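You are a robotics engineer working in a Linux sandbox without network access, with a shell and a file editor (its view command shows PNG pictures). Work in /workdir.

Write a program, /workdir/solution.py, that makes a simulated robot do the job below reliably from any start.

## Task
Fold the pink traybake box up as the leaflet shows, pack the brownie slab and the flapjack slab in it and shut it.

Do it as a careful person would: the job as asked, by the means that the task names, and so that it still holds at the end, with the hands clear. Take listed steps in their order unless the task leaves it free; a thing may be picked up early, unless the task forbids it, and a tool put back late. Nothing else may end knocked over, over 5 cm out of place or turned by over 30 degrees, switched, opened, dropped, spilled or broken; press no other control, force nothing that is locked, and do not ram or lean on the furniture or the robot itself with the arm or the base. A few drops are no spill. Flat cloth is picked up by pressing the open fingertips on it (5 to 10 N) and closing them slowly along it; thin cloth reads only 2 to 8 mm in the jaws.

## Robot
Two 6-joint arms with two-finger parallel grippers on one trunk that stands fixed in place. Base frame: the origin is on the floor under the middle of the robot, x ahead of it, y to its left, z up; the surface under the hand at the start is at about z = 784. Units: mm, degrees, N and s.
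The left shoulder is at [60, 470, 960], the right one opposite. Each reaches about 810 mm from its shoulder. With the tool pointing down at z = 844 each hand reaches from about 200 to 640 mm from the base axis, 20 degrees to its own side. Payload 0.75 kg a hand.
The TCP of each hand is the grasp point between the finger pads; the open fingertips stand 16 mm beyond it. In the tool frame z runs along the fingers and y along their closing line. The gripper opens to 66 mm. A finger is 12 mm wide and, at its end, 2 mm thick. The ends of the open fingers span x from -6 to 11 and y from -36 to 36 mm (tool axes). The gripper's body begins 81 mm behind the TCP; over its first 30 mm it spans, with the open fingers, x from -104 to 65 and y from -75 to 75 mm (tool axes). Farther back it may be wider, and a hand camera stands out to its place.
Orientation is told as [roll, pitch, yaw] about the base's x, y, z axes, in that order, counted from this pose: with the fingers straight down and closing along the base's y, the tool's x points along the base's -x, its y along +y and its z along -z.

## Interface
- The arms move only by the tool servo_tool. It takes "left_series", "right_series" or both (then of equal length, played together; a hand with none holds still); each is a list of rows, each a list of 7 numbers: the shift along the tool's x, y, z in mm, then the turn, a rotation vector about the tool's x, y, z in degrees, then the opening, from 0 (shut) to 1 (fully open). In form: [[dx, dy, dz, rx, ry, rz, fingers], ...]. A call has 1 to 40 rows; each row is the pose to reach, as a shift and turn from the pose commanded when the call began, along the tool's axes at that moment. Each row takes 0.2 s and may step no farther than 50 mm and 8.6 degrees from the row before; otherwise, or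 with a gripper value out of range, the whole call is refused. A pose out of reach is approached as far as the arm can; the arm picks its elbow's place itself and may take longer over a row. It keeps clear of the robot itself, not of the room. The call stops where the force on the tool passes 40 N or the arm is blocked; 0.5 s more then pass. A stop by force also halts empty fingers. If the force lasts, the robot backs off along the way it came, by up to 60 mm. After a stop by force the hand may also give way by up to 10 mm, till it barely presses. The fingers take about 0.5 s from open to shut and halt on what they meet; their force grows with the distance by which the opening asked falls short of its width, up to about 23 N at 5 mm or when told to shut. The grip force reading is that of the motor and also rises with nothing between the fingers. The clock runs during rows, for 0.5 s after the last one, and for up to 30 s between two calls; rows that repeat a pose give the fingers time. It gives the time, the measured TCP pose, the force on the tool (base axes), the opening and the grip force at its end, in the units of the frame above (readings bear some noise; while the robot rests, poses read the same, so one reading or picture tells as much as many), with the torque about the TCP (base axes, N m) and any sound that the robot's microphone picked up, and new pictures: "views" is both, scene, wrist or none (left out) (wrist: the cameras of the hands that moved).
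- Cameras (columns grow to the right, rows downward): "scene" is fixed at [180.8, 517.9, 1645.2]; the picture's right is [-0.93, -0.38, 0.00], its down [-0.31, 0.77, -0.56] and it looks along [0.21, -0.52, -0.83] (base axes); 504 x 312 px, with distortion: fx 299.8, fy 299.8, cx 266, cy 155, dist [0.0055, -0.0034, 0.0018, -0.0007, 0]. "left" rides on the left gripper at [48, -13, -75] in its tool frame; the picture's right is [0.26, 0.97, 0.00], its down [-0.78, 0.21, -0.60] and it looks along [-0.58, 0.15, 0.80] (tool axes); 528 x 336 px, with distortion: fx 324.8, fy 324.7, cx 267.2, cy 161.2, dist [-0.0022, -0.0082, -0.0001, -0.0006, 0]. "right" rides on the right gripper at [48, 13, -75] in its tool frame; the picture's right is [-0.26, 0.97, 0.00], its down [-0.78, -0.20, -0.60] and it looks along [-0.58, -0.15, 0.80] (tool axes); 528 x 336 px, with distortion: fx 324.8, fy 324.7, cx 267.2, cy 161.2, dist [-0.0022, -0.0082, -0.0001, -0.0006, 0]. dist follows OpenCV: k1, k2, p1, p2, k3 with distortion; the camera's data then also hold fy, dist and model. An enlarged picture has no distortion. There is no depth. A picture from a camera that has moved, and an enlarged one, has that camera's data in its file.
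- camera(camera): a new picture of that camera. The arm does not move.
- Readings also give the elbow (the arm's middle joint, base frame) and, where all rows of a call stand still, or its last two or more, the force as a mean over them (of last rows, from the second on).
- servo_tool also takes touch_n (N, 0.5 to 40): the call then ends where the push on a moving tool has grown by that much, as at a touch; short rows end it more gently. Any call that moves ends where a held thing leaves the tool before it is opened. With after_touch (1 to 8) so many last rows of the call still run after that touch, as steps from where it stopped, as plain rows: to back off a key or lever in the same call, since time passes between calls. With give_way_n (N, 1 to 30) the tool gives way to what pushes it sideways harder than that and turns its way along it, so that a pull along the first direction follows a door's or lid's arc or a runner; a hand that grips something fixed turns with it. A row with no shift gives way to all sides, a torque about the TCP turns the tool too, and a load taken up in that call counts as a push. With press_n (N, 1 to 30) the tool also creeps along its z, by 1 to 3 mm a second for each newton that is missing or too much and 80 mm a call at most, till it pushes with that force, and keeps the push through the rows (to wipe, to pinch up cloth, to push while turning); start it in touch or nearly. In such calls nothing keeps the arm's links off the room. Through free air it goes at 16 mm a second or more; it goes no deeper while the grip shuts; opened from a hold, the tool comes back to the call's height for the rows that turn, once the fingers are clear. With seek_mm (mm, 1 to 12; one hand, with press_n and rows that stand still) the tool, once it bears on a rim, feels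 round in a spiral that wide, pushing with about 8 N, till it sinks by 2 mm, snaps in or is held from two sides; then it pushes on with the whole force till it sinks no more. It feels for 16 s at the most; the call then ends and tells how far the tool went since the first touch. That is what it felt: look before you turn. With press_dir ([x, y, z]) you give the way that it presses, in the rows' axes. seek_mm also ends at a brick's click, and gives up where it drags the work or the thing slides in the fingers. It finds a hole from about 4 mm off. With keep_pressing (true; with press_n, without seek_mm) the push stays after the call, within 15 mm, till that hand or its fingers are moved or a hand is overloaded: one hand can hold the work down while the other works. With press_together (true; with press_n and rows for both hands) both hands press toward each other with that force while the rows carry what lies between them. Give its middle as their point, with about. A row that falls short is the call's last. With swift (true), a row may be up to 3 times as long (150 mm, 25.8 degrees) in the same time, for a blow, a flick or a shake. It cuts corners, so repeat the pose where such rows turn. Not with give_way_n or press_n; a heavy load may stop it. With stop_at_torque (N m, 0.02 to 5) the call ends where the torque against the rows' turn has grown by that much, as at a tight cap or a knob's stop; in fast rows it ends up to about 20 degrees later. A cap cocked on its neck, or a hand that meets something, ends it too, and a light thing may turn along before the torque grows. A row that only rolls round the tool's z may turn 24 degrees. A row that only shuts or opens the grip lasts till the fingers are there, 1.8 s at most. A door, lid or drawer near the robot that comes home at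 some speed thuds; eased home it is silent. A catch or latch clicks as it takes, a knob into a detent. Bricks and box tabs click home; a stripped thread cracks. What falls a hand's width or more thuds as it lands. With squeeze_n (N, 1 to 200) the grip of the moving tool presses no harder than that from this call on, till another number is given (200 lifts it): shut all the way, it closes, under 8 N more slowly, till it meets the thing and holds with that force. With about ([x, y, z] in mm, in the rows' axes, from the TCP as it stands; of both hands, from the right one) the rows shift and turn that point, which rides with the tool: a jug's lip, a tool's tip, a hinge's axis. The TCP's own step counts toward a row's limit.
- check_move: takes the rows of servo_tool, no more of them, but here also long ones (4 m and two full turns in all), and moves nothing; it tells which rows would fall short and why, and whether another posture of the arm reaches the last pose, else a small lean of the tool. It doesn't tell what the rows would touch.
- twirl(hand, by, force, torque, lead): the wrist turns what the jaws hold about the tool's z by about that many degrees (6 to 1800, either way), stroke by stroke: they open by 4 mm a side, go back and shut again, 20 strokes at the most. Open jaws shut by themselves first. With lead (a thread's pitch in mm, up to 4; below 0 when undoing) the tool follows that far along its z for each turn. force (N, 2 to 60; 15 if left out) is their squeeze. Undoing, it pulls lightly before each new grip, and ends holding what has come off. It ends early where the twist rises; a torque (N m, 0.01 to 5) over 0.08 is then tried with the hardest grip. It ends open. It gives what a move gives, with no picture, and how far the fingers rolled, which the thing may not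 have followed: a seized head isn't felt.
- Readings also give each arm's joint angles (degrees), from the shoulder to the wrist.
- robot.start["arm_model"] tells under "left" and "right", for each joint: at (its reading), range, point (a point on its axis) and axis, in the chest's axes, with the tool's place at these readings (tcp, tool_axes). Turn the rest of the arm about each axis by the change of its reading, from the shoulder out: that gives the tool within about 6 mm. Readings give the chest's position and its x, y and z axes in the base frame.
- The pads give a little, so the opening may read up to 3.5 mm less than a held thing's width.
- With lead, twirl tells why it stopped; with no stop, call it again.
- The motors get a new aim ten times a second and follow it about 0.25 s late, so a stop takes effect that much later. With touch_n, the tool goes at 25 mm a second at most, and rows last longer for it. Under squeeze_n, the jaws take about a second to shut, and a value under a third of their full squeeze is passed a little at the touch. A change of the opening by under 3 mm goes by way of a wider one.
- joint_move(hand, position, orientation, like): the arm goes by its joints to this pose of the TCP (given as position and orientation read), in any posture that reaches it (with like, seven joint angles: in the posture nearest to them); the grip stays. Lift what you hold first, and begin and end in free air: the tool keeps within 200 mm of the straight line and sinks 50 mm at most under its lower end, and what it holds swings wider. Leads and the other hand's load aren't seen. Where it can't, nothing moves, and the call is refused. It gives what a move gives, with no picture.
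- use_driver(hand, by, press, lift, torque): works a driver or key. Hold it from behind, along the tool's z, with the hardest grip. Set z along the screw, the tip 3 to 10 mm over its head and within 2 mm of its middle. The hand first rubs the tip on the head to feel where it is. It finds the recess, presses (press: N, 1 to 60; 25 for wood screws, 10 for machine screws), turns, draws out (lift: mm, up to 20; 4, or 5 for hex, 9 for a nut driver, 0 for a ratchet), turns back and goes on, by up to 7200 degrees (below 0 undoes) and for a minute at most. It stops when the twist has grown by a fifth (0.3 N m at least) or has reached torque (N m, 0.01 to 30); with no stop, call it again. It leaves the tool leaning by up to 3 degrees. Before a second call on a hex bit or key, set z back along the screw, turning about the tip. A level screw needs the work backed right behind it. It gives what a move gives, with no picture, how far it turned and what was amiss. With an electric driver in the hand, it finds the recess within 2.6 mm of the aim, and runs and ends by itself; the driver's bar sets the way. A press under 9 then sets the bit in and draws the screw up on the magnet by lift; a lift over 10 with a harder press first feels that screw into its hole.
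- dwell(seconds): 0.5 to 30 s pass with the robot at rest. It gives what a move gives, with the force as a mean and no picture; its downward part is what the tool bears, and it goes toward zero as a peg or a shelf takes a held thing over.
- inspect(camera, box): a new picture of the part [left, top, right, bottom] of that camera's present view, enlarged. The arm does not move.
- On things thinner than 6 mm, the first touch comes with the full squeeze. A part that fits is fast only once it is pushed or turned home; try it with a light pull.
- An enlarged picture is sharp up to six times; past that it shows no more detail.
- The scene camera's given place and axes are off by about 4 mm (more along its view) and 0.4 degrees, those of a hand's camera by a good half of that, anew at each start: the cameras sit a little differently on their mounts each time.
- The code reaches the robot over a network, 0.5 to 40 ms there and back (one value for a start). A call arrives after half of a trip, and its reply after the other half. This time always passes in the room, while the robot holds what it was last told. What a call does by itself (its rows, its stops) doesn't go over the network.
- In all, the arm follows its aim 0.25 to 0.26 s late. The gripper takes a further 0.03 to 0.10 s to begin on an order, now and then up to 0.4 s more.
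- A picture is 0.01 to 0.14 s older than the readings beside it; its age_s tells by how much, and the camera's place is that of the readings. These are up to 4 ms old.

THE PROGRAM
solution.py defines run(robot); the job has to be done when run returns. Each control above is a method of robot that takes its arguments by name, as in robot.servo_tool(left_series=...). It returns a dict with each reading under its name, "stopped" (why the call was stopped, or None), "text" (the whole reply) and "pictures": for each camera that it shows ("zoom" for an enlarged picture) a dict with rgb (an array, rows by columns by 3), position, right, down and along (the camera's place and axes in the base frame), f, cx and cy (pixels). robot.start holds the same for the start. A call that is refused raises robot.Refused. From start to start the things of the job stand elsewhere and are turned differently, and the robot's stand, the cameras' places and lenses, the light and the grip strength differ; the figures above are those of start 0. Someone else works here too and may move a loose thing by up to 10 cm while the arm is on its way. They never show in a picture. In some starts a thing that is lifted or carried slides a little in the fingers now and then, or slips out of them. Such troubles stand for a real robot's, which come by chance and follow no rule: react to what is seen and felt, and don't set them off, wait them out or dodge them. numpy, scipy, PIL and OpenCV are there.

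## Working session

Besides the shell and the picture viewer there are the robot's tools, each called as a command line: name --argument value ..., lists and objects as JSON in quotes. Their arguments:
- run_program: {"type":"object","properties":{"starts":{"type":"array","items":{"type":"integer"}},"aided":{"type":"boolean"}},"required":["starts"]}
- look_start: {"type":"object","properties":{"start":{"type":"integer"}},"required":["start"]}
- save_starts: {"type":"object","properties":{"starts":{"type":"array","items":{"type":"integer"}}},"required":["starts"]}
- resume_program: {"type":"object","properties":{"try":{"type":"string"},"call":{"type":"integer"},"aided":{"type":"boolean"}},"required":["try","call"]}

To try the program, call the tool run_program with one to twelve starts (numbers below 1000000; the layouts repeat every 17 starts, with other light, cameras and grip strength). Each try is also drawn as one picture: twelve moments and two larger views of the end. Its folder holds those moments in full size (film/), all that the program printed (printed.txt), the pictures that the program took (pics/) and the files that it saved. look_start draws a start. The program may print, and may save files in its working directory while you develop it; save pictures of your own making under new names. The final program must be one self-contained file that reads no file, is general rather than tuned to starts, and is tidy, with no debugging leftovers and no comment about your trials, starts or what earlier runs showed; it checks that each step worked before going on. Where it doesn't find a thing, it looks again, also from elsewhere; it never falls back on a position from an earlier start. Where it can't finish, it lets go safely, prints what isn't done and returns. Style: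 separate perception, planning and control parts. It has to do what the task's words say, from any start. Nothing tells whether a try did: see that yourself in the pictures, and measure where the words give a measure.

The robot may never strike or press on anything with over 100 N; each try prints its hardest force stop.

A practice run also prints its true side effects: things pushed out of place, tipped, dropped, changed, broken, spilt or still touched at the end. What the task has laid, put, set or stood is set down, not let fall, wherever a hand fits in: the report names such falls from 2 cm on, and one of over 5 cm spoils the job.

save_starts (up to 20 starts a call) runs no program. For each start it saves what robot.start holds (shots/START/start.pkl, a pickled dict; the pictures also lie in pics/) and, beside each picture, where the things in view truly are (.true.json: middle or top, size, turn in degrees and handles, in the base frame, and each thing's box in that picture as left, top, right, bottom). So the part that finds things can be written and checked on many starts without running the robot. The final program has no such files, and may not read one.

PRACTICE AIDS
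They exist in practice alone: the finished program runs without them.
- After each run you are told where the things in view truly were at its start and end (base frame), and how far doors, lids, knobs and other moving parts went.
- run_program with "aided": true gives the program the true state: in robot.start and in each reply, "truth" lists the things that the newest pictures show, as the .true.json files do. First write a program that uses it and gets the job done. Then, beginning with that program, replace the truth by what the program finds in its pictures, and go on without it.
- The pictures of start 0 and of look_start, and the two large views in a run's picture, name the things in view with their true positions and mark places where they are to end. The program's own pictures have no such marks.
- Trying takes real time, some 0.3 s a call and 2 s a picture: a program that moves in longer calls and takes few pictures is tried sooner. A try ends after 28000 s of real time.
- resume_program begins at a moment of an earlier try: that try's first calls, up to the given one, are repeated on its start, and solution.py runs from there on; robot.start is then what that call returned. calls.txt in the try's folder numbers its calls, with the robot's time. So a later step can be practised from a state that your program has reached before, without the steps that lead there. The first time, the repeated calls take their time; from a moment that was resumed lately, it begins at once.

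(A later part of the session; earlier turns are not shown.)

```bash
cd /workdir && cat src/c_planning.py
```

```text
# =============================================================================
# Planning
# =============================================================================

class Pose(namedtuple("Pose", "p R gap force", defaults=(OPEN, np.zeros(3)))):
    """Where the fingertips' midpoint is, the tool's axes, the opening, and the force that the hand is to exert."""

    def placed(self, frame):
        return Pose(frame.out(self.p), frame.R @ self.R, self.gap, frame.R @ self.force)

    def shifted(self, x=0.0, y=0.0, z=0.0):
        return self._replace(p=self.p + (x, y, z))

    def at_height(self, z):
        return self.shifted(z=z - self.p[2])

    def opened(self, gap):
        return self._replace(gap=gap)

    def pressing(self, newtons):
        return self._replace(force=-newtons * EZ)

    def toward(self, other, t):
        return Pose(self.p + t * (other.p - self.p), self.R @ turn(t * turn_of(self.R.T @ other.R)),
                    self.gap + t * (other.gap - self.gap), self.force + t * (other.force - self.force))


def facing(camera, lean_x=0.0, lean_y=0.0):
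    """Tool axes with the hand's camera at this bearing and the wrist leaning toward +x and +y by these angles."""
    return turn([-lean_y, lean_x, 0]) @ about_z(camera - 180) @ DOWN


def parked(hand):
    return Pose(vec(340, -430 * MIRROR[hand], TABLE_Z + 220), facing(180))


def within_reach(hand, pose, length=588, most=60):
    """A pose in the base frame, leaned toward the shoulder by as much as the arm's length needs."""
    R, axis = pose.R, unit(np.cross(pose.R[:, 2], pose.p - SHOULDER[hand]))
    for lean in np.arange(0.5, most, 0.5):
        if np.linalg.norm(pose.p - (WRIST_TO_TCP + TIP[2]) * R[:, 2] - SHOULDER[hand]) < length:
            break
        R = turn(axis * lean) @ pose.R
    return pose._replace(R=R)


def ease(hand, pose):
    """The least margin, in mm or degrees, that a pose in the base frame leaves to the arm's limits and the stand."""
    tool = Frame(pose.p - pose.R @ TIP, pose.R)
    q = joints_for(hand, tool)
    palm = np.vstack([solid.points for solid in PALM]) @ pose.R.T + pose.p
    return min(595 - np.linalg.norm(tool.out(-WRIST_TO_TCP * EZ) - SHOULDER[hand]), q[4] - 12, 120 - q[4],
               135 - abs(q[3]), 160 - abs(q[5]), palm[:, 2].min() - TABLE_Z - 20,
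               np.maximum(palm[:, 0] - STAND_FRONT, palm[:, 2] - STAND_TOP).min() - 10)


def finger_at(point, R, side, gap=OPEN):
    """The pose with the tip of one finger at a point."""
    return Pose(point - side * gap / 2 * R[:, 1], R, gap)


def resting_on(point, R, gap=0.0):
    """The pose with the fingertips over a point and their lowest corner at its height."""
    corners = np.vstack(hand_corners(gap)[:2]) @ R.T
    return Pose(vec(*point) - corners[:, 2].min() * EZ, R, gap)


def against(name, angles, spot, R, gap, sides, push=0.0):
    """The pose in which the given fingers bear on the outside of a panel, their tips at or behind a spot of it."""
    frame = panel_frames(angles)[name]
    normal = frame.R[:, 2]
    pose = finger_at(frame.out([*spot, 0]), R, np.mean(sides), gap)
    ends = np.vstack([(FINGER.points[:4] + gap / 2 * EY) * (1, side, 1) for side in sides])
    pose = pose.shifted(*(-normal * frame.into(ends @ R.T + pose.p)[:, 2].max()))
    rim = frame.out(lifted(rim_points(PANELS[name].outline, 2.0), 0))
    back = np.arange(0, 40, 0.25)
    local = (rim - pose.p + back[:, None, None] * normal) @ R
    clear = np.min([finger_distance(local, gap, side) for side in sides], (0, 2)) >= 0
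    return pose.shifted(*(-normal * back[np.argmax(clear)]))._replace(force=push * normal)


def spot_on(name, along, out):
    """The point of a flat panel at a place along its crease and a distance out from it."""
    panel = PANELS[name]
    return (panel.hinge + panel.outward * out + np.abs(np.cross(panel.outward, EZ)) * along)[:2]


def above(pose, height):
    """The pose raised or lowered till the hand's lowest corner is at a height."""
    return pose.at_height(height - (np.vstack(hand_corners(pose.gap)) @ pose.R[2]).min())


def clear_height(angles, y_from, y_to):
    """How high a hand has to be to pass over the box, and the slabs, between two places."""
    corners = box_corners(angles)
    near = np.abs(corners[:, 1] - (y_from + y_to) / 2) < abs(y_to - y_from) / 2 + 110
    return corners[near, 2].max(initial=40) + 24


def vantage(y, height=150):
    """From here a hand's camera looks across the box."""
    return Pose(vec(-100, y, height), facing(180, 4))


def overview(model, x, y):
    """The pose in the base frame from which the right hand's camera looks down on a spot of the table."""
    R = facing(90, (400 - x) / 9, -32)
    return Pose(vec(x, y, TABLE_Z) - R @ model.mount.out(330 * EZ), R)


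def viewpoints(model, blank, count, used):
    """Poses, as unlike each other and the used joint angles as may be, from which a hand sees corners of the blank."""
    hand, poses = model.hand, []
    corners = blank.out([(sx * x, y, 0) for sx in (1, -1) for x, y in ((85, -140), (95, 140), (75, 270))])
    for camera, lean_x, lean_y in product(range(0, 360, 45), (-22, 0, 25), (-5, 20, 45)):
        R = facing(camera, lean_x, -MIRROR[hand] * lean_y)
        for corner, distance in product(corners, (200, 270)):
            pose = Pose(corner - R @ model.mount.out(distance * EZ), R)
            solid = np.vstack(hand_corners(OPEN)) @ R.T + pose.p
            in_free_air = solid[:, 2].min() > TABLE_Z + 75 and solid[:, 0].max() < 540 and pose.p[1] < 450
            off_the_robot = (np.linalg.norm((solid - SHOULDER[hand])[:, :2], axis=1).min() > 160
                             and MIRROR[hand] * (parked(OTHER[hand]).p[1] - pose.p[1]) > 240)
            if in_free_air and off_the_robot and ease(hand, pose) > 12:
                poses.append(pose)
    scale = vec(20, 20, 25, 45, 25, 70)
    joints = np.array([model.readings_for(pose) for pose in poses]).reshape(-1, 6) / scale
    taken, chosen = [q / scale for q in used], []
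    for _ in range(min(count, len(poses))):
        chosen.append(np.argmax(np.linalg.norm(joints[:, None] - taken, axis=2).min(1)))
        taken.append(joints[chosen[-1]])
    return [poses[i] for i in sorted(chosen, key=lambda i: joints[i, 5])]


# ---- holding and moving the box ---------------------------------------------

HOLD_BASE = resting_on((0, -50, CARD), facing(-90, -4, -42))
HOLD_FRONT_WALL = {side: resting_on((-55 * sx, -130, CARD), facing(180, 0, -40)) for side, sx in SIDES.items()}
HOLD_TRAY = resting_on((0, 27, CARD), facing(135, 0, 8))
HOLD_BACK_WALL = resting_on((0, 104, CARD), facing(135, 0, 20))
HOLD_LID = resting_on((0, 147, CARD), facing(180, -8, -23))
WALL_GRIP = Pose(vec(-4, -73, 34), facing(180, -20), 0.0)


def glide(start, goal, count):
    """Level frames that lead from one to another."""
    return [Frame(start.p + t * (goal.p - start.p), about_z(start.yaw + t * wrap(goal.yaw - start.yaw)))
            for t in np.linspace(0, 1, count)]


def drag_path(hand, spot, frames):
    """Poses in the base frame that keep the shut fingertips on a spot of the box as it is dragged."""
    R = facing(135, 0, 8) if hand == "left" else facing(200, -15, -30)
    points = [frame.out((*spot, CARD)) for frame in frames]
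    return [resting_on(point, within_reach(hand, Pose(point, R), 575).R) for point in points]


def off_place(frame, goal):
    """How far the box is from where the hands work best; up to 1 is good."""
    return np.abs(np.r_[(frame.p - goal.p)[:2] / (10, 14), wrap(frame.yaw - goal.yaw) / 4]).max()


def work_place(y_range, front, slabs):
    """The place nearest to the right arm at which the box, reaching `front` mm that way, keeps clear of the slabs."""
    x = 397
    corners = np.vstack([slab.out(SLAB_CORNERS) for slab in slabs] + [np.zeros((0, 3))])
    in_the_way = np.abs(corners[:, 0] - x) < 105
    return Frame.on_table(x, np.clip(corners[in_the_way, 1].max(initial=-1e3) + front + 8, *y_range), 0)


# ---- folding ----------------------------------------------------------------

# Where a panel's free edge is taken: along its crease and out from it, and the bearing of the hand's camera.
EDGES = {"near side": (0, 59.2, 90), "far side": (0, 59.2, 90), "inner wall": (-12, 55.6, 180), "lid": (0, 143.1, 180),
         "near wing": (224, 51.3, 90), "far wing": (224, 51.3, 90), "flap": (0, 49.6, 180)}
Stroke = namedtuple("Stroke", "entry path back")


class Pinch:
    """Lifts a flat panel: one fingertip stands just inside the crease, the other grips the free edge, the hand rolls."""

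    START_ROLL = -2.5  # sets the outer fingertip a card's thickness lower than the inner one

    def __init__(self, name):
        along, width, camera = EDGES[name]
        self.outward = PANELS[name].outward
        self.upright = facing(camera)
        self.inner_side = -np.sign(self.upright[:, 1] @ self.outward)
        self.foot = vec(*spot_on(name, along, (width - OPEN) / 2), CARD)
        self.end_roll = 32 if name == "inner wall" else 27

    def pose(self, roll=START_ROLL, gap=OPEN):
        R = turn(np.cross(self.outward, EZ) * roll) @ self.upright
        return finger_at(self.foot + self.outward * (OPEN - gap) / 2, R, self.inner_side, gap)

    def closing(self):
        """A slow roll takes the load off the outer fingertip, so that it slides up to the edge before it lifts."""
        return [self.pose(roll).opened(35) for roll in np.r_[[self.START_ROLL] * 3, np.linspace(self.START_ROLL, 0, 10)]]

    def rolling(self, gap):
        return [self.pose(roll, gap).opened(35) for roll in np.linspace(2, self.end_roll, 10)]


def blend(*stages, step=10.0):
    """Sets of crease angles that lead through the given ones in small steps."""
    out = [stages[0]]
    for goal in stages[1:]:
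        start = out[-1]
        count = int(np.ceil(max(abs(goal[name] - start[name]) for name in goal) / step))
        out += [{**start, **{name: start[name] + (goal[name] - start[name]) * i / count for name in goal}}
                for i in range(1, count + 1)]
    return out


def scoop(name, angles, stages, leans, push, free_at, aside=0.0):
    """One finger slips under a raised free edge, carries the panel through stages of crease angles and comes back."""
    along, width, camera = EDGES[name]
    outward = PANELS[name].outward
    axes = [facing(camera, *lean) for lean in np.linspace(*leans, len(stages))]
    side = np.sign(axes[0][:, 1] @ outward)
    slopes = [slope(name, stage) for stage in stages]
    path = [against(name, stage, spot_on(name, along + aside, width - 11), R, OPEN, [side], force)
            for stage, R, force in zip(stages, axes, np.broadcast_to(push, len(stages)))]
    first = np.clip(np.searchsorted(slopes, slope(name, angles) + 4), 1, len(path) - 3)
    edge = panel_frames(angles)[name].out([*spot_on(name, along + aside, width), 0])
    low = vec(edge[0], edge[1], max(2.5, edge[2] - 14))
    return Stroke([finger_at(low + outward * reach, axes[first - 1], side) for reach in (11, -4)], path[first:],
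                  path[np.searchsorted(slopes, free_at):][::-1])


def side_fold(name, angles, to):
    sx = PANELS[name].outward[0]
    stages = blend({name: 12}, {name: 132}, {name: to})
    push = np.interp([stage[name] for stage in stages], (132, 145), (4, 12))
    return scoop(name, angles, stages, [(20 * sx, 10 + 4 * sx)] * 2, push, 70, aside=54)


def side_nudge(name):
    """One finger sets a side wall upright that the folding of its ears has tipped outward."""
    path = [against(name, {name: angle}, spot_on(name, 0, 46), facing(90, 0, 10), 50.0, [PANELS[name].outward[0]], push)
            for angle, push in ((66, 0), (84, 1), (94, 2))]
    return Stroke(path[:1], path[1:], path[:1])


def ear_nudge(name):
    """The shut fingertips set a back ear square again, so that the back wall can rise behind it."""
    wall, sx = PANELS[name].parent, np.sign(PANELS[name].outline[0, 0])
    path = [against(name, {wall: 90, name: angle}, spot_on(name, 104 * sx, 44), facing(180, 0, 32), 0.0, [1, -1], push)
            for angle, push in ((50, 0), (80, 0.5), (99, 1))]
    return Stroke(path[:1], path[1:], path[:1])


def ear_fold(name, angles, to):
    """One finger's inner face turns an ear in. It bears low on the ear, so that the side wall doesn't tip instead."""
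    wall = PANELS[name].parent
    sx, sy = np.sign(PANELS[name].outline[0])
    start = min(angles[name], 75)
    stages = blend({wall: angles[wall], name: start - 14}, {name: max(start + 8, 10), wall: 85}, {name: to, wall: 89}, step=12)
    camera = 180 - 90 * sx * sy
    side = np.sign(facing(camera)[0, 1] * sx)
    path = []
    for stage in stages:
        R = facing(camera + sx * sy * np.interp(stage[name], (0, 40, 140), (0, 40, 96)), 6 * sx, 9)
        path.append(against(name, stage, spot_on(name, 99 * sx, 46), R, 56.0, [side], 1.5 * (stage[name] > start)))
    return Stroke(path[:1], path[1:], [pose for pose, stage in zip(path, stages) if stage[name] > 60][::-1])


def front_raise(angles):
    stages = blend(*(dict(zip(FRONT, stage)) for stage in ((0, 0, 12), (24, 9, 24), (88, 12, 24))), step=8)
    entry, path, back = scoop("inner wall", angles, stages, ((-3, -26), (-14, -50)), 2.0, 85)
    return Stroke(entry, path, back + [back[-1].shifted(y=-35, z=-8)])


def front_roll(angles):
    """One finger turns the inner wall over and down; the other comes down outside the front wall and keeps it upright."""
    def spot(name, wall, fold):
        frame = panel_frames(dict(zip(FRONT, (wall, fold / 2, fold / 2))))[name]
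        return frame.out([*spot_on(name, -8, 42), 0]), frame.R[:, 2]

    raised, folded = angles["front wall"], angles["wall top"] + angles["inner wall"]
    if folded < 50:
        path = [finger_at(spot("inner wall", *stage)[0], facing(180, -10, -36), 1, 50.0)
                for stage in np.linspace((raised, folded), (82, max(folded, 34)), 4)]
        path.insert(0, path[0].shifted(*(-25 * spot("inner wall", raised, folded)[1])))
    else:  # it has sprung open again, so the front wall has to be set upright first
        path = [finger_at(spot("front wall", wall, 0)[0], facing(180, -10, -50), -1)
                for wall in np.linspace(raised - 8, 88, 4)]
    for fold, wall, lean in ((52, 87, 36), (70, 88, 34), (90, 88, 28), (110, 88, 18), (130, 89, 8), (148, 90, -1)):
        if fold >= min(folded, 130):
            tip, inward = spot("inner wall", wall, fold)
            R = facing(180, np.interp(fold, (70, 148), (-10, -26)), -lean)
            gap = min((tip[1] + 77.9 + 40 * cos(wall)) / cos(lean), OPEN)
            path.append(finger_at(tip, R, 1, gap).pressing(-3 * inward[2]))
    return path


def wall_squeeze(lean, gap=0.0):
    """The jaws press the inner wall to the front wall; as they lean outward, they lift its tabs."""
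    return Pose(vec(-8, -71.5, 27), facing(180, -34, lean), gap)


EDGE_PRESS = Pose(vec(56, -73.5, 64), facing(60, 16, 29), 0.0)  # the shut fingertips stand on the inner wall's top edge
TOP_PRESS = Pose(vec(0, -61, 62.5), facing(180, -6, -55), 0.0)  # the back of a finger lies across the wall top


def wing_fold(name, angles, to):
    sx = PANELS[name].outward[0]
    return scoop(name, angles, blend({name: 10}, {name: to}), ((20 * sx, 4), (32 * sx, 17)), 4.0, 75, aside=10)


def flap_fold(name, angles, to):
    return scoop(name, angles, blend({name: 10}, {name: to}), [(0, 26)] * 2, 4.0, 45)


def flap_lift(angles):
    """The jaws hold the standing flap and lift the lid by it."""
    path = []
    for stage in blend(angles, dict(zip(BACK, (30, 16, 50))), step=6):
        spot = panel_frames(stage)["flap"].out([*spot_on("flap", 0, 24), CARD / 2])
        path.append(Pose(spot, facing(180, 0, 90 - slope("flap", stage)), 0.0))
    return path


def back_raise(angles):
    stages = blend(*(dict(zip(BACK, stage)) for stage in ((0, 8), (18, 24), (88, 26))), step=7)
    entry, path, back = scoop("lid", angles, stages, [(-4, 48)] * 2, 1.3, 62)
    return Stroke([entry[0].shifted(y=36), entry[1].shifted(y=-4)], path, back + [back[-1].shifted(y=80, z=10)])


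# ---- packing ----------------------------------------------------------------

BERTH = {"brownie": Frame(vec(-27.5, 3, CARD), np.eye(3)), "flapjack": Frame(vec(26.5, 3, CARD), np.eye(3))}
Carry = namedtuple("Carry", "margin frames grip")


def slab_carry(slab, place, leans=(18, 24, 30), rolls=(0, -4, 4)):
    """The easiest way to carry a slab level: its margin, the frames that it goes through, and the hand's pose in them."""
    ways = []
    for flip in (0, 180):
        frames = glide(slab.times(Frame(np.zeros(3), about_z(flip))), place, 12)
        for camera, lean, roll in product((90, -90), leans, rolls):
            grip = resting_on((0, 2, 5), facing(camera, roll, -lean), SLAB[0])
            margin = min(ease("right", grip.shifted(z=z).placed(frame)) for frame in frames for z in (10, 60))
            merit = min(margin, 12) - abs(lean) / 30 - abs(roll) / 2 - abs(wrap(place.yaw - frames[0].yaw)) / 180
            ways.append((merit + 2 * (camera * lean > 0), Carry(margin, frames, grip)))
    return max(ways, key=lambda way: way[0])[1]


def slab_fetch(slab, box, others):
    """The way to bring a slab that is hard to reach to a nearer place, clear of the box and the other slabs."""
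    places = [Frame.on_table(*(slab.p + about_z(way)[:, 0] * length)[:2], slab.yaw)
              for way, length in product(range(0, 360, 15), (35, 70))]

    def cost(place):
        rim = place.out(lifted(rim_points(SLAB_CORNERS[:, :2], 10), 0))
        crowded = [np.abs(box.into(rim)[:, :2]) < 112] + [np.abs(other.into(rim)[:, :2]) < (43, 65) for other in others]
        return np.linalg.norm(place.p[:2] - (440, -170)) + 1000 * np.all(crowded, 2).any()

    return slab_carry(slab, min(places, key=cost), (-48, -36, -24, 0, 24, 36, 48), (0, -5, 5, -10, 10))


def sighting(grip):
    """The pose over a slab from which the hand's camera has it in view."""
    ray = grip.R @ (-0.2, 0, 1)
    return grip.opened(OPEN).shifted(z=26).shifted(*(55 * ray / ray[2]))


def slab_way(start, place, box):
    """Frames that lift a slab and take it to above a place: just over the other slab, and over the walls near the box."""
    frames = glide(start, place, 12)
    heights = [80 if np.abs(box.into(frame.p)[:2]).max() < 160 else 28 for frame in frames]
    return [Frame(vec(*frame.p[:2], TABLE_Z + max(heights[i:i + 2])), frame.R) for i, frame in enumerate(frames)]


def in_tray(box, slab):
    return bool(np.abs(box.into(slab.p)[:2]).max() < 70)


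def in_berth(name, slab):
    """Whether a slab, given in the box's frame, lies in its half of the tray, clear of where wings and flap come down."""
    corners = slab.out(SLAB_CORNERS) * (np.sign(BERTH[name].p[0]), 1, 1)
    return bool(np.all((corners > (-3, -59, -10)) & (corners < (70, 70, 10))))


# ---- shutting ---------------------------------------------------------------

def lid_hold(lid, back=90.0, brace=0.0):
    """The upper finger bears on the lid; once that is well over, the lower one stands behind the back wall."""
    frame = panel_frames({"back wall": back, "lid": lid})["lid"]
    tip = frame.out([*spot_on("lid", 0, 59), 0])
    lean = min(np.interp(back + lid, (50, 110, 150), (65, 52, 36)), np.degrees(np.arccos(np.clip((79 - tip[1]) / OPEN, 0, 1))))
    return finger_at(tip, facing(180, -4, lean), -1)._replace(
        force=np.interp(back + lid, (55, 110), (0, 3.6)) * frame.R[:, 2] - brace * EY)


def front_brace(push=0.0):
    return Pose(vec(0, -79.5, 50), facing(180, -6, -55), 0.0, push * EY)


def flap_tuck(lid, flap, push):
    """The shut fingertips bear on the flap, pushing toward the lid's crease so that the flap turns and not the lid."""
    angles = {"back wall": 90, "lid": lid, "flap": flap}
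    pose = against("flap", angles, spot_on("flap", 0, 29), front_brace().R, 0.0, [1, -1])
    return pose._replace(force=push * unit(panel_frames(angles)["lid"].out(PANELS["lid"].hinge) - pose.p))
```

```bash
cd /workdir && cat src/d_control.py
```

```text
# =============================================================================
# Control
# =============================================================================

class Trouble(Exception):
    """A try at a step didn't work."""


class Failure(Exception):
    """A step didn't work in any of its tries."""


def tool_frame(reading, hand):
    roll, pitch, yaw = reading[f"{hand}_orientation"]
    return Frame(vec(*reading[f"{hand}_position"]), about_z(yaw) @ about_y(pitch) @ turn(roll * EX) @ DOWN)


def roll_pitch_yaw(R):
    M = R @ DOWN
    return bearing(vec(M[2, 2], np.hypot(M[0, 0], M[1, 0]), M[0, 0]), vec(M[2, 1], -M[2, 0], M[1, 0])).tolist()


class Arm:
    """Turns wanted poses into commands that allow for the soft joints' sag, friction and give."""

    FRICTION = vec(0.11, 0.0, 0.42, 0.19, 0.2, 0.24)  # degrees by which a moving joint trails
    LOADED_FRICTION = vec(0, 0.78, 0, 0, 0, 0)  # and more of that for each degree of sag
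    GIVE = vec(0.75, 0.216, 0.252, 0.73, 1.0, 5.0)  # degrees per N m
    SAG = np.array([[0, 0, 0, 0], [1, 0.45, 0.15, 0], [0, 0.5, 0.05, 0], [0, 0, 0.48, -0.07], [0, 0, 0.35, -0.04],
                    [0, 0, 0, -0.15]])

    def __init__(self, hand, reading):
        self.hand, self.model = hand, ArmModel(hand)
        self.read(reading)
        self.restart(self.width)

    def read(self, reading):
        joints = np.delete(reading[f"{self.hand}_joint angles"], 2)
        from_tool = joints_for(self.hand, tool_frame(reading, self.hand))
        self.joints = (joints + from_tool) / 2 if np.abs(joints - from_tool).max() < 0.5 else joints
        self.width = reading[f"{self.hand}_grip_width"]

    def restart(self, gap, commanded=None):
        """Carries on from where the arm is. After a stop the commanded frame isn't known exactly."""
        self.exact = commanded is not None
        self.commanded = commanded or chain(self.hand, self.joints - self.sag(chain(self.hand, self.joints))).tool
        self.aim, self.trim, self.way = self.joints, np.zeros(6), np.zeros(6)
        self.pose = Pose(*self.tips, min(gap, OPEN))

    def sag(self, links):
        return np.sum(gravity_levers(links) * self.SAG, 1)

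    @property
    def tips(self):
        return self.model.tips(self.joints)

    def command(self, pose, moving=True):
        """The tool frame to ask for next, so that the hand gets to a pose."""
        aim = self.model.readings_for(pose)
        links = chain(self.hand, aim)
        torque = np.cross(links.axes, (pose.p - links.points) / 1000) @ pose.force
        sag, give = self.sag(links), self.GIVE * torque
        aim = aim + give
        self.way = np.clip(self.way + (aim - self.aim) / 0.05, -1, 1) * moving
        self.aim, self.pose = aim, pose
        return chain(self.hand, aim - sag + (self.FRICTION + self.LOADED_FRICTION * np.abs(sag - give)) * self.way + self.trim).tool


class Rig:
    """Moves both arms along paths of true poses in the base frame."""

    MAX_ROWS, MAX_SHIFT, MAX_TURN = 40, 48.0, 8.3

    def __init__(self, robot):
        self.robot, self.reply, self.carrying, self.clicked = robot, robot.start, False, False
        self.arms = {hand: Arm(hand, robot.start) for hand in HANDS}

    def call(self, control, **arguments):
        try:
            self.reply = getattr(self.robot, control)(**arguments)
        except self.robot.Refused as refusal:
            self._break_off(str(refusal))
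        self.clicked |= "click" in str(self.reply.get("heard", ""))
        for arm in self.arms.values():
            arm.read(self.reply)

    def _break_off(self, reason):
        for arm in self.arms.values():
            arm.restart(arm.pose.gap if self.carrying else arm.width)
        raise Trouble(reason)

    def move(self, left=None, right=None, step=30.0, spin=6.5, **options):
        """Runs the hands through their poses together, by `step` mm and `spin` degrees a row at most."""
        paths = {hand: [self.arms[hand].pose] + path for hand, path in zip(HANDS, (left, right)) if path}
        poses = {hand: [] for hand in paths}
        for i in range(1, max(map(len, paths.values()))):
            legs = {hand: (path[min(i, len(path)) - 1], path[min(i, len(path) - 1)]) for hand, path in paths.items()}
            count = int(np.ceil(max(max(np.linalg.norm(b.p - a.p) / step, np.linalg.norm(turn_of(a.R.T @ b.R)) / spin,
                                        np.linalg.norm(b.force - a.force) / 7, abs(b.gap - a.gap) / 34, 1)
                                    for a, b in legs.values())))
            for hand, (a, b) in legs.items():
                poses[hand] += [within_reach(hand, a.toward(b, k / count), 594, 10) for k in range(1, count + 1)]
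        for hand, path in poses.items():
            if not all(reachable(self.arms[hand].model, pose) for pose in path):
                raise Trouble(f"the {hand} hand can't reach that far")
        commands = {}
        for hand, path in poses.items():
            arm = self.arms[hand]
            commands[hand] = [Pose(*arm.command(pose), pose.gap) for pose in path + path[-1:]]
            commands[hand].append(Pose(*arm.command(path[-1], moving=False), path[-1].gap))
        self._send(commands, options)

    def _within_limits(self, commands):
        """Splits the steps that are longer than a row may be."""
        out = {hand: [Pose(*self.arms[hand].commanded, path[0].gap)] for hand, path in commands.items()}
        for row in zip(*commands.values()):
            legs = [(path[-1], goal) for path, goal in zip(out.values(), row)]
            count = int(np.ceil(max(max(np.linalg.norm(b.p - a.p) / self.MAX_SHIFT,
                                        np.linalg.norm(turn_of(a.R.T @ b.R)) / self.MAX_TURN, 1) for a, b in legs)))
            for path, (a, b) in zip(out.values(), legs):
                path += [a.toward(b, k / count) for k in range(1, count + 1)]
        return {hand: path[1:] for hand, path in out.items()}

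    def _send(self, commands, options):
        while any(commands.values()):
            commands, series = self._within_limits(commands), {}
            for hand, path in commands.items():
                start = self.arms[hand].commanded
                series[hand] = np.array([[*start.into(pose.p), *turn_of(start.R.T @ pose.R),
                                          np.clip(pose.gap / OPEN, 0, 1)] for pose in path[:self.MAX_ROWS]])
            small_turn = np.all([np.linalg.norm(rows[:, 3:6], axis=1) < 45 for rows in series.values()], 0)
            count = len(small_turn) if small_turn.all() else int(np.argmin(small_turn))
            self.call("servo_tool", **{f"{hand}_series": rows[:count].tolist() for hand, rows in series.items()}, **options)
            stop = self.reply["stopped"] or ("a pose was out of reach" if "out of reach" in self.reply["text"] else "")
            if "left the tool" in stop and not self.carrying:
                commands = self._after_stop(commands, int(re.search(r"\d+", stop).group()))
            elif stop:
                self._break_off(stop)
            else:
                for hand, path in commands.items():
                    self.arms[hand].commanded = Frame(*path[count - 1][:2])
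                    del path[:count]

    def _after_stop(self, commands, row):
        """What both hands still have to do when a panel, leaving a finger, has stopped a call and slackened them."""
        rest = {hand: path[row:] or path[-1:] for hand, path in commands.items()}
        count = max(map(len, rest.values()))
        for hand, arm in self.arms.items():
            rest.setdefault(hand, [Pose(*arm.commanded, arm.pose.gap)] * count)
            goal = arm.pose, arm.aim
            arm.restart(arm.width)
            arm.pose, arm.aim = goal
        return rest

    def swing(self, **goals):
        """Takes hands through free air to far poses, turning each joint evenly."""
        for hand in goals:
            if not self.arms[hand].exact:
                self.jump(hand, self.arms[hand].pose)
            self.arms[hand].trim = np.zeros(6)
        goals = {hand: within_reach(hand, goal) for hand, goal in goals.items()}
        ends = {hand: (self.arms[hand].model.readings_for(self.arms[hand].pose),
                       self.arms[hand].model.readings_for(goal)) for hand, goal in goals.items()}
        count = int(max(np.abs((b - a) / (4, 4, 6, 7, 7, 7)).max() for a, b in ends.values())) + 1
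        paths = {}
        for hand, (a, b) in ends.items():
            start, goal = self.arms[hand].pose, goals[hand]
            paths[hand] = [within_reach(hand, Pose(start.p + t * (goal.p - start.p), self.arms[hand].model.tips(a + t * (b - a)).R, goal.gap))
                           for t in np.arange(1, count + 1) / count]
        self.move(**paths, step=42, spin=8)

    def jump(self, hand, pose):
        """A joint move through free air, after which the commanded pose is known exactly."""
        arm = self.arms[hand]
        tool = arm.command(pose.opened(arm.pose.gap), moving=False)
        self.call("joint_move", hand=hand, position=tool.p.tolist(), orientation=roll_pitch_yaw(tool.R),
                  like=np.insert(joints_for(hand, tool), 2, 0).tolist())
        arm.restart(arm.pose.gap, tool)

    def settle(self, hand):
        """Takes out what a loaded hand, in free air, misses its pose by."""
        arm = self.arms[hand]
        arm.trim, arm.aim = arm.trim + arm.aim - arm.joints, arm.joints
        self.move(**{hand: [arm.pose]})

    def grasp(self, hand, gap, squeeze):
        """Closes the jaws, at rest and with little force, and waits till they stand still."""
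        arm = self.arms[hand]
        self.move(**{hand: [arm.pose.opened(gap)] * 3}, squeeze_n=squeeze)
        for _ in range(6):
            before = arm.width
            self.wait(0.6)
            if abs(arm.width - before) < 0.3:
                break

    def release(self, hand, by):
        """Opens the jaws, at rest, by so much more than what they hold; only then is their full force allowed again."""
        arm = self.arms[hand]
        arm.pose, self.carrying = arm.pose.opened(min(arm.width + by, OPEN)), False
        for options in ({}, {"squeeze_n": 200}):
            self._send({hand: [Pose(*arm.commanded, arm.pose.gap)]}, options)

    def wait(self, seconds):
        self.call("dwell", seconds=seconds)


class Eyes:
    """Takes pictures, each with its camera's true frame as far as that is known."""

    def __init__(self, rig):
        self.rig = rig
        self.cameras = {name: Camera(data, given_frame(data)) for name, data in rig.robot.start["pictures"].items()}
        self.given_scene_frame = self.cameras["scene"].frame

    def scene(self, points):
        """The scene camera's picture, enlarged as far as it still shows the given points."""
        camera = self.cameras["scene"]
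        pixels = np.clip(camera.project(points), 0, camera.size)
        size = camera.size * np.clip(((np.ptp(pixels, axis=0) + 16) / camera.size).max(), 0.17, 0.98)
        corner = np.clip((pixels.min(0) + pixels.max(0) - size) / 2, 0, camera.size - size)
        reply = self.rig.robot.inspect(camera="scene", box=[int(value) for value in (*corner, *(corner + size))])
        return Picture(reply["pictures"]["zoom"], camera.frame, (1.5, 0.05))

    def hand(self, hand, doubt=(1.2, 0.25)):
        arm = self.rig.arms[hand]
        return Picture(self.rig.robot.camera(camera=hand)["pictures"][hand], arm.model.camera(arm.joints), doubt)

    def all_showing(self, box):
        corners = box.frame.out(box_corners(box.angles))
        pictures = [self.scene(corners)]
        for hand, arm in self.rig.arms.items():
            camera = self.cameras[hand]
            camera.frame = arm.model.camera(arm.joints)
            pixels = camera.project(visible_rims(box, camera).points)
            free = camera.size * (1, 1 if arm.width > 20 else 0.4)
            if np.all((pixels > 0) & (pixels < free), 1).sum() > 25:
                pictures.append(self.hand(hand))
        return pictures
```

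```bash
cd /workdir && sed -n 1,330p src/e_job.py
```

```text
class Worker:
    """Looks at the box, and moves the hands about it in its frame."""

    HOLD = 18.0  # force with which a hand holds the box down

    def __init__(self, robot):
        self.rig = Rig(robot)
        self.eyes = Eyes(self.rig)
        self.frame, self.angles = Frame.on_table(0, 0, 0), dict.fromkeys(CREASES, 0.0)
        self.found, self.fixed, self.last_seen = False, {}, {}

    def ensure(self, goal, done, act, enough=None, tries=3):
        """Acts till a goal is reached. After the last try, `enough` tells whether the job can go on all the same."""
        for attempt in range(tries):
            if done():
                return
            try:
                act(attempt)
            except Trouble as trouble:
                print(f"Trouble while trying to {goal}: {trouble}")
                self.back_off()
                if self.found:
                    self.look_again([name for name in CREASES if name in goal or abs(self.angles[name]) > 5])
        if not (enough or done)():
            raise Failure(f"couldn't {goal}")

    # ---- looking ----

    def sees(self, *changed, guesses=({},)):
        """Tries to find where the box is now, and how far the creases that have been worked on are folded."""
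        boxes = [Box(self.frame, {**self.angles, **guess}) for guess in guesses]
        free = [name for name in changed if name not in self.fixed]
        result = follow_likeliest(boxes, self.eyes.all_showing(boxes[0]), free)
        if result:
            self.frame, self.angles = result.box.frame, {**result.box.angles, **self.fixed}
            self.last_seen = dict(self.angles)
        return bool(result)

    def look(self, *changed, guesses=({},)):
        if not self.sees(*changed, guesses=guesses):
            raise Trouble("the box doesn't look as it should")

    def look_whether_folded(self, *changed):
        self.look(*changed, guesses=({}, self.last_seen))

    def look_again(self, changed):
        for y in (40, 150, -50):
            self.hover("left", vantage(y, 250))
            if self.sees(*changed, guesses=({}, self.last_seen)):
                return
        raise Failure("lost sight of the box")

    def look_around(self, find, from_afar=True):
        """What `find` makes of the scene camera's picture or, failing that, of pictures taken from elsewhere."""
        def in_scene():
            return find(self.eyes.scene(table_grid(100.0)[1:-1, 1:-1].reshape(-1, 3))) if from_afar else None

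        found = in_scene()
        for x, y in product((390, 290, 490, 590), (-200, 20)):
            if found:
                break
            self.make_way("right", self.frame.into((x, y, 0))[1])
            self.hover("right", overview(self.rig.arms["right"].model, x, y).placed(self.frame.inverse()))
            found = find(self.eyes.hand("right")) or in_scene()
        return found

    # ---- moving ----

    def pose(self, hand):
        return self.rig.arms[hand].pose.placed(self.frame.inverse())

    def move(self, hand, *path, **options):
        self.rig.move(**{hand: [pose.placed(self.frame) for pose in path]}, **options)

    def move_both(self, left, right, **options):
        self.rig.move(*[[pose.placed(self.frame) for pose in path] for path in (left, right)], **options)

    def rise(self, hand, y_to=None):
        """Takes a hand straight up, high enough to pass over the box."""
        if self.rig.arms[hand].width > self.pose(hand).gap + 3:
            self.rig.release(hand, 20)
        pose = self.pose(hand).pressing(0)
        clear = above(pose, clear_height(self.angles, pose.p[1], pose.p[1] if y_to is None else y_to))
        if clear.p[2] > pose.p[2] + 3:
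            clear = within_reach(hand, clear.placed(self.frame)).placed(self.frame.inverse())
            self.move(hand, pose, pose.toward(clear, 0.1), clear)

    def hover(self, hand, pose):
        """Takes a hand over the box to a pose, or to right above it if it is low."""
        self.rise(hand, pose.p[1])
        clear = above(pose, clear_height(self.angles, self.pose(hand).p[1], pose.p[1]))
        self.rig.swing(**{hand: pose.at_height(max(pose.p[2], clear.p[2])).placed(self.frame)})

    def approach(self, hand, pose):
        """Hovers over a pose, and makes sure that the box is still where it was."""
        self.hover(hand, pose)
        before = self.frame
        self.look()
        if off_place(self.frame, before) > 1.5:
            raise Trouble("the box has been moved")

    def make_way(self, hand, y):
        """Takes the other hand aside if it is near where this one is to go."""
        if (self.pose(OTHER[hand]).p[1] - y) * MIRROR[hand] < 150:
            self.hover(OTHER[hand], vantage(y + 170 * MIRROR[hand]))

    def park(self, *hands):
        for hand in hands:
            if np.linalg.norm(self.rig.arms[hand].pose.p - parked(hand).p) > 30:
                self.hover(hand, parked(hand).placed(self.frame.inverse()))

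    def back_off(self):
        """Lets go, draws both hands back along their fingers and parks them."""
        for hand, step in product(HANDS, (self.draw_back, self.park)):
            try:
                step(hand)
            except Trouble as trouble:
                print(f"Trouble while taking the {hand} hand away: {trouble}")

    def draw_back(self, hand):
        if self.pose(hand).p[2] < 200:
            self.rig.release(hand, 12)
            pose = self.rig.arms[hand].pose.pressing(0).shifted(z=4)
            self.rig.move(**{hand: [pose, within_reach(hand, pose.shifted(*(-50 * pose.R[:, 2])))]})

    def holds(self, hand, pose):
        now = self.pose(hand)
        return now.force[2] < -3 and np.linalg.norm(now.p - pose.p) < 15

    def hold(self, hand, pose, force=HOLD):
        """Holds the box down with shut fingertips."""
        if not self.holds(hand, pose):
            self.make_way(hand, pose.p[1])
            self.approach(hand, pose.opened(OPEN))
            shut = self.pose(hand).opened(0)
            self.move(hand, shut, shut, shut, pose.shifted(z=14), pose.shifted(z=5), pose, pose.pressing(force))

    def grip_wall(self):
        """The right hand holds the box by its locked front wall."""
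        if not self.holds("right", WALL_GRIP):
            self.make_way("right", WALL_GRIP.p[1] + 40)
            self.approach("right", WALL_GRIP.opened(30))
            self.move("right", WALL_GRIP.opened(30).at_height(70), WALL_GRIP.opened(30))
            self.move("right", WALL_GRIP, WALL_GRIP, WALL_GRIP.pressing(5))
            if not 5 < self.rig.arms["right"].width < 14:
                raise Trouble("the front wall isn't in the jaws")

    def stroke(self, hand, stroke, seconds):
        """Folds a panel, holds it so for the crease to set, and lets it come back."""
        self.hover(hand, stroke.entry[0])
        if len(stroke.entry) > 1:
            self.move(hand, stroke.entry[0].shifted(z=22), stroke.entry[0].shifted(z=10))
            self.move(hand, *stroke.entry, *stroke.path[:2], step=4)
            self.move(hand, *stroke.path[2:], step=15)
        else:
            self.move(hand, *stroke.entry, *stroke.path, step=15)
        self.rig.wait(seconds)
        self.move(hand, *stroke.back)


class Job(Worker):
    """The steps of the job, each with its check."""

    DRAG = 12.0  # force with which fingertips bear on the box to drag it
    GENTLE = 3.5  # squeeze that holds a slab without denting it

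    def __init__(self, robot):
        super().__init__(robot)
        self.views, self.blanks, self.slabs = [], [], {}
        self.place = None

    @property
    def locked(self):
        return "inner wall" in self.fixed

    # ---- finding the blank, and calibrating on it ----

    def survey(self):
        for hand in HANDS:
            self.rig.jump(hand, parked(hand))
        self.ensure("calibrate the arms", lambda: self.agreeing_views() >= 5, self.study_blank)
        picture = self.eyes.scene(table_grid(100.0)[1:-1, 1:6].reshape(-1, 3))
        self.slabs = {name: slab for name in SLABS if (slab := find_slab(picture, name, self.frame))}

    def square_up(self):
        self.bring_to(work_place((185, 215), 201, self.slabs.values()))
        self.ensure("calibrate the arms", lambda: self.agreeing_views() >= 11, self.study_blank)

    def agreeing_views(self):
        return min(sum(view.hand == hand for view in self.views) for hand in HANDS)

    def find_blank(self):
        blank = self.look_around(lambda picture: find_blank([picture]))
        if not blank:
            raise Failure("couldn't find the flat box")
        self.frame, self.found = blank.frame, True
        return Box(self.frame, dict.fromkeys(CREASES, 0.0))

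    def study_blank(self, _):
        """Both hands view the blank from several sides. That calibrates the arms, and then the scene camera."""
        self.park(*HANDS)
        blank, views = self.find_blank(), list(self.views)
        for hand, arm in self.rig.arms.items():
            self.park(OTHER[hand])
            used = [arm.joints] + [view.joints for view in views if view.hand == hand]
            for pose in viewpoints(arm.model, blank.frame, 8, used):
                with suppress(Trouble):
                    self.rig.swing(**{hand: pose})
                    views.append(View(hand, arm.joints, self.eyes.hand(hand, (10, 3)), len(self.blanks)))
        self.park(*HANDS)
        if off_place(self.find_blank().frame, blank.frame) > 0.4:
            raise Trouble("the box has been moved")
        models = {hand: arm.model for hand, arm in self.rig.arms.items()}
        models, self.blanks, self.views = calibrate(views, self.blanks + [blank], models)
        for hand, arm in self.rig.arms.items():
            arm.model = models[hand]
            arm.restart(arm.pose.gap)
        self.frame = self.blanks[-1].frame
        picture = self.eyes.scene(self.frame.out(box_corners({})))
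        picture.frame, picture.doubt = self.eyes.given_scene_frame, (6, 0.4)
        if locate_camera(picture, self.blanks[-1], 36) is not None:
            self.eyes.cameras["scene"].frame = picture.frame

    # ---- moving the box to where both hands reach it ----

    def bring_to(self, place, slack=1.0):
        self.place = place
        self.ensure("bring the box within reach", lambda: off_place(self.frame, place) < slack, self.drag,
                    enough=lambda: off_place(self.frame, place) < 3, tries=3)

    def keep_in_place(self):
        self.bring_to(self.place, 1.8)

    def drag(self, _):
        if self.locked and ease("right", WALL_GRIP.placed(self.frame)) > 3:
            self.grip_wall()
            paths = {"right": [self.pose("right").placed(frame) for frame in glide(self.frame, self.place, 6)]}
        else:
            spots = {"left": (0, 170), "right": (0, -120)}
            if self.angles["front wall"] > 15 or drag_path("right", spots["right"], [self.frame])[0].R[2, 2] > -cos(56):
                spots = {"left": (0, 170 if self.locked else 20)}
                self.park("right")
            for hand, spot in spots.items():
                self.hold(hand, drag_path(hand, spot, [self.frame])[0].placed(self.frame.inverse()), self.DRAG)
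            frames = glide(self.frame, self.place, 6)
            paths = {hand: [pose.pressing(self.DRAG) for pose in drag_path(hand, self.pose(hand).p[:2], frames)] for hand in spots}
        for hand, path in paths.items():
            pull = TABLE_FRICTION * -path[0].force[2] * units(path[-1].p - path[0].p)
            paths[hand] = [pose._replace(force=pose.force + pull) for pose in path] + path[-1:]
        self.rig.move(**paths, step=12, spin=3)
        self.frame = self.place
        self.look()

    # ---- folding ----

    def pinch(self, name, attempt):
        """Starts the crease of a flat panel, so that its edge stays off the table."""
        plan, press = Pinch(name), (22, 19, 24)[attempt]
        down = plan.pose()
        self.keep_in_place()
        self.park("right")
        self.approach("left", down)
        self.move("left", down.shifted(z=18), down.shifted(z=10))
        self.move("left", down.shifted(z=3), down, *[down.pressing(press * t) for t in (0.5, 0.7, 0.85, 1)], step=5)
        self.move("left", *[pose.pressing(press) for pose in plan.closing()], squeeze_n=9)
        self.move("left", *[pose.pressing(press) for pose in plan.rolling(self.rig.arms["left"].width)])
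        self.rig.wait(3)
        loose = self.pose("left").opened(min(self.rig.arms["left"].width + 6, OPEN))
        self.move("left", loose.pressing(press - 6), loose.pressing(0))
        self.move("left", *[loose.pressing(0).shifted(z=z) for z in (4, 16)], down.shifted(z=70), squeeze_n=200)
        self.angles[name] = 11.0
        self.look(name)

    def start_crease(self, name):
        self.ensure(f"lift the {name} off the table", lambda: slope(name, self.angles) > 4.5,
                    partial(self.pinch, name), enough=lambda: True)

    def fold(self, name, plan, hold, to, seconds, good):
        """Folds a panel so far beyond its place that it springs back to there."""
        def act(attempt):
            if name in EDGES:
                self.start_crease(name)
            self.keep_in_place()
            self.hold("right", hold)
            self.stroke("left", plan(name, self.angles, to + 4 * attempt), seconds + 4 * attempt)
            self.angles[name] = rest_angle(to - 6)
            self.check_crease(name)

        self.ensure(f"fold the {name}", lambda: self.angles[name] > good, act, enough=lambda: self.angles[name] > good - 12)

    def check_crease(self, name):
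        if name in EDGES:
            ears = [ear for ear in CREASES if PANELS[ear].parent == name]
            self.angles.update(dict.fromkeys(ears, -17.0))  # overfolding a side bends its ears back
            self.rise("left")
            self.look_whether_folded(name, *ears)
        else:
            self.hover("left", vantage(0.7 * PANELS[name].hinge[1] + 20))
            self.look_whether_folded(PANELS[name].parent, name)

    def start_creases(self):
        for name in ("near side", "far side", "inner wall"):
            self.start_crease(name)

    def fold_sides(self):
        for side in SIDES:
            self.fold(f"{side} side", side_fold, HOLD_BASE, 151, 12, good=86)

    def fold_ears(self):
        for side in ("far", "near"):
            self.fold(f"{side} back ear", ear_fold, HOLD_BASE, 162, 9, good=83)
        for side in SIDES:
            self.fold(f"{side} front ear", ear_fold, HOLD_FRONT_WALL[side], 160, 8, good=76)

    def right_sides(self):
        names = ("far side", "near side")

        def act(_):
            self.keep_in_place()
            self.hold("right", HOLD_FRONT_WALL["far"])
            for name in names:
                self.stroke("left", side_nudge(name), 0.5)
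                self.angles[name] = 89.0
            self.hover("left", vantage(0))
            self.look(*names)

        self.angles.update({name: min(self.angles[name], 85) for name in names})
        self.ensure("set the sides upright", lambda: min(map(self.angles.get, names)) > 86, act,
```

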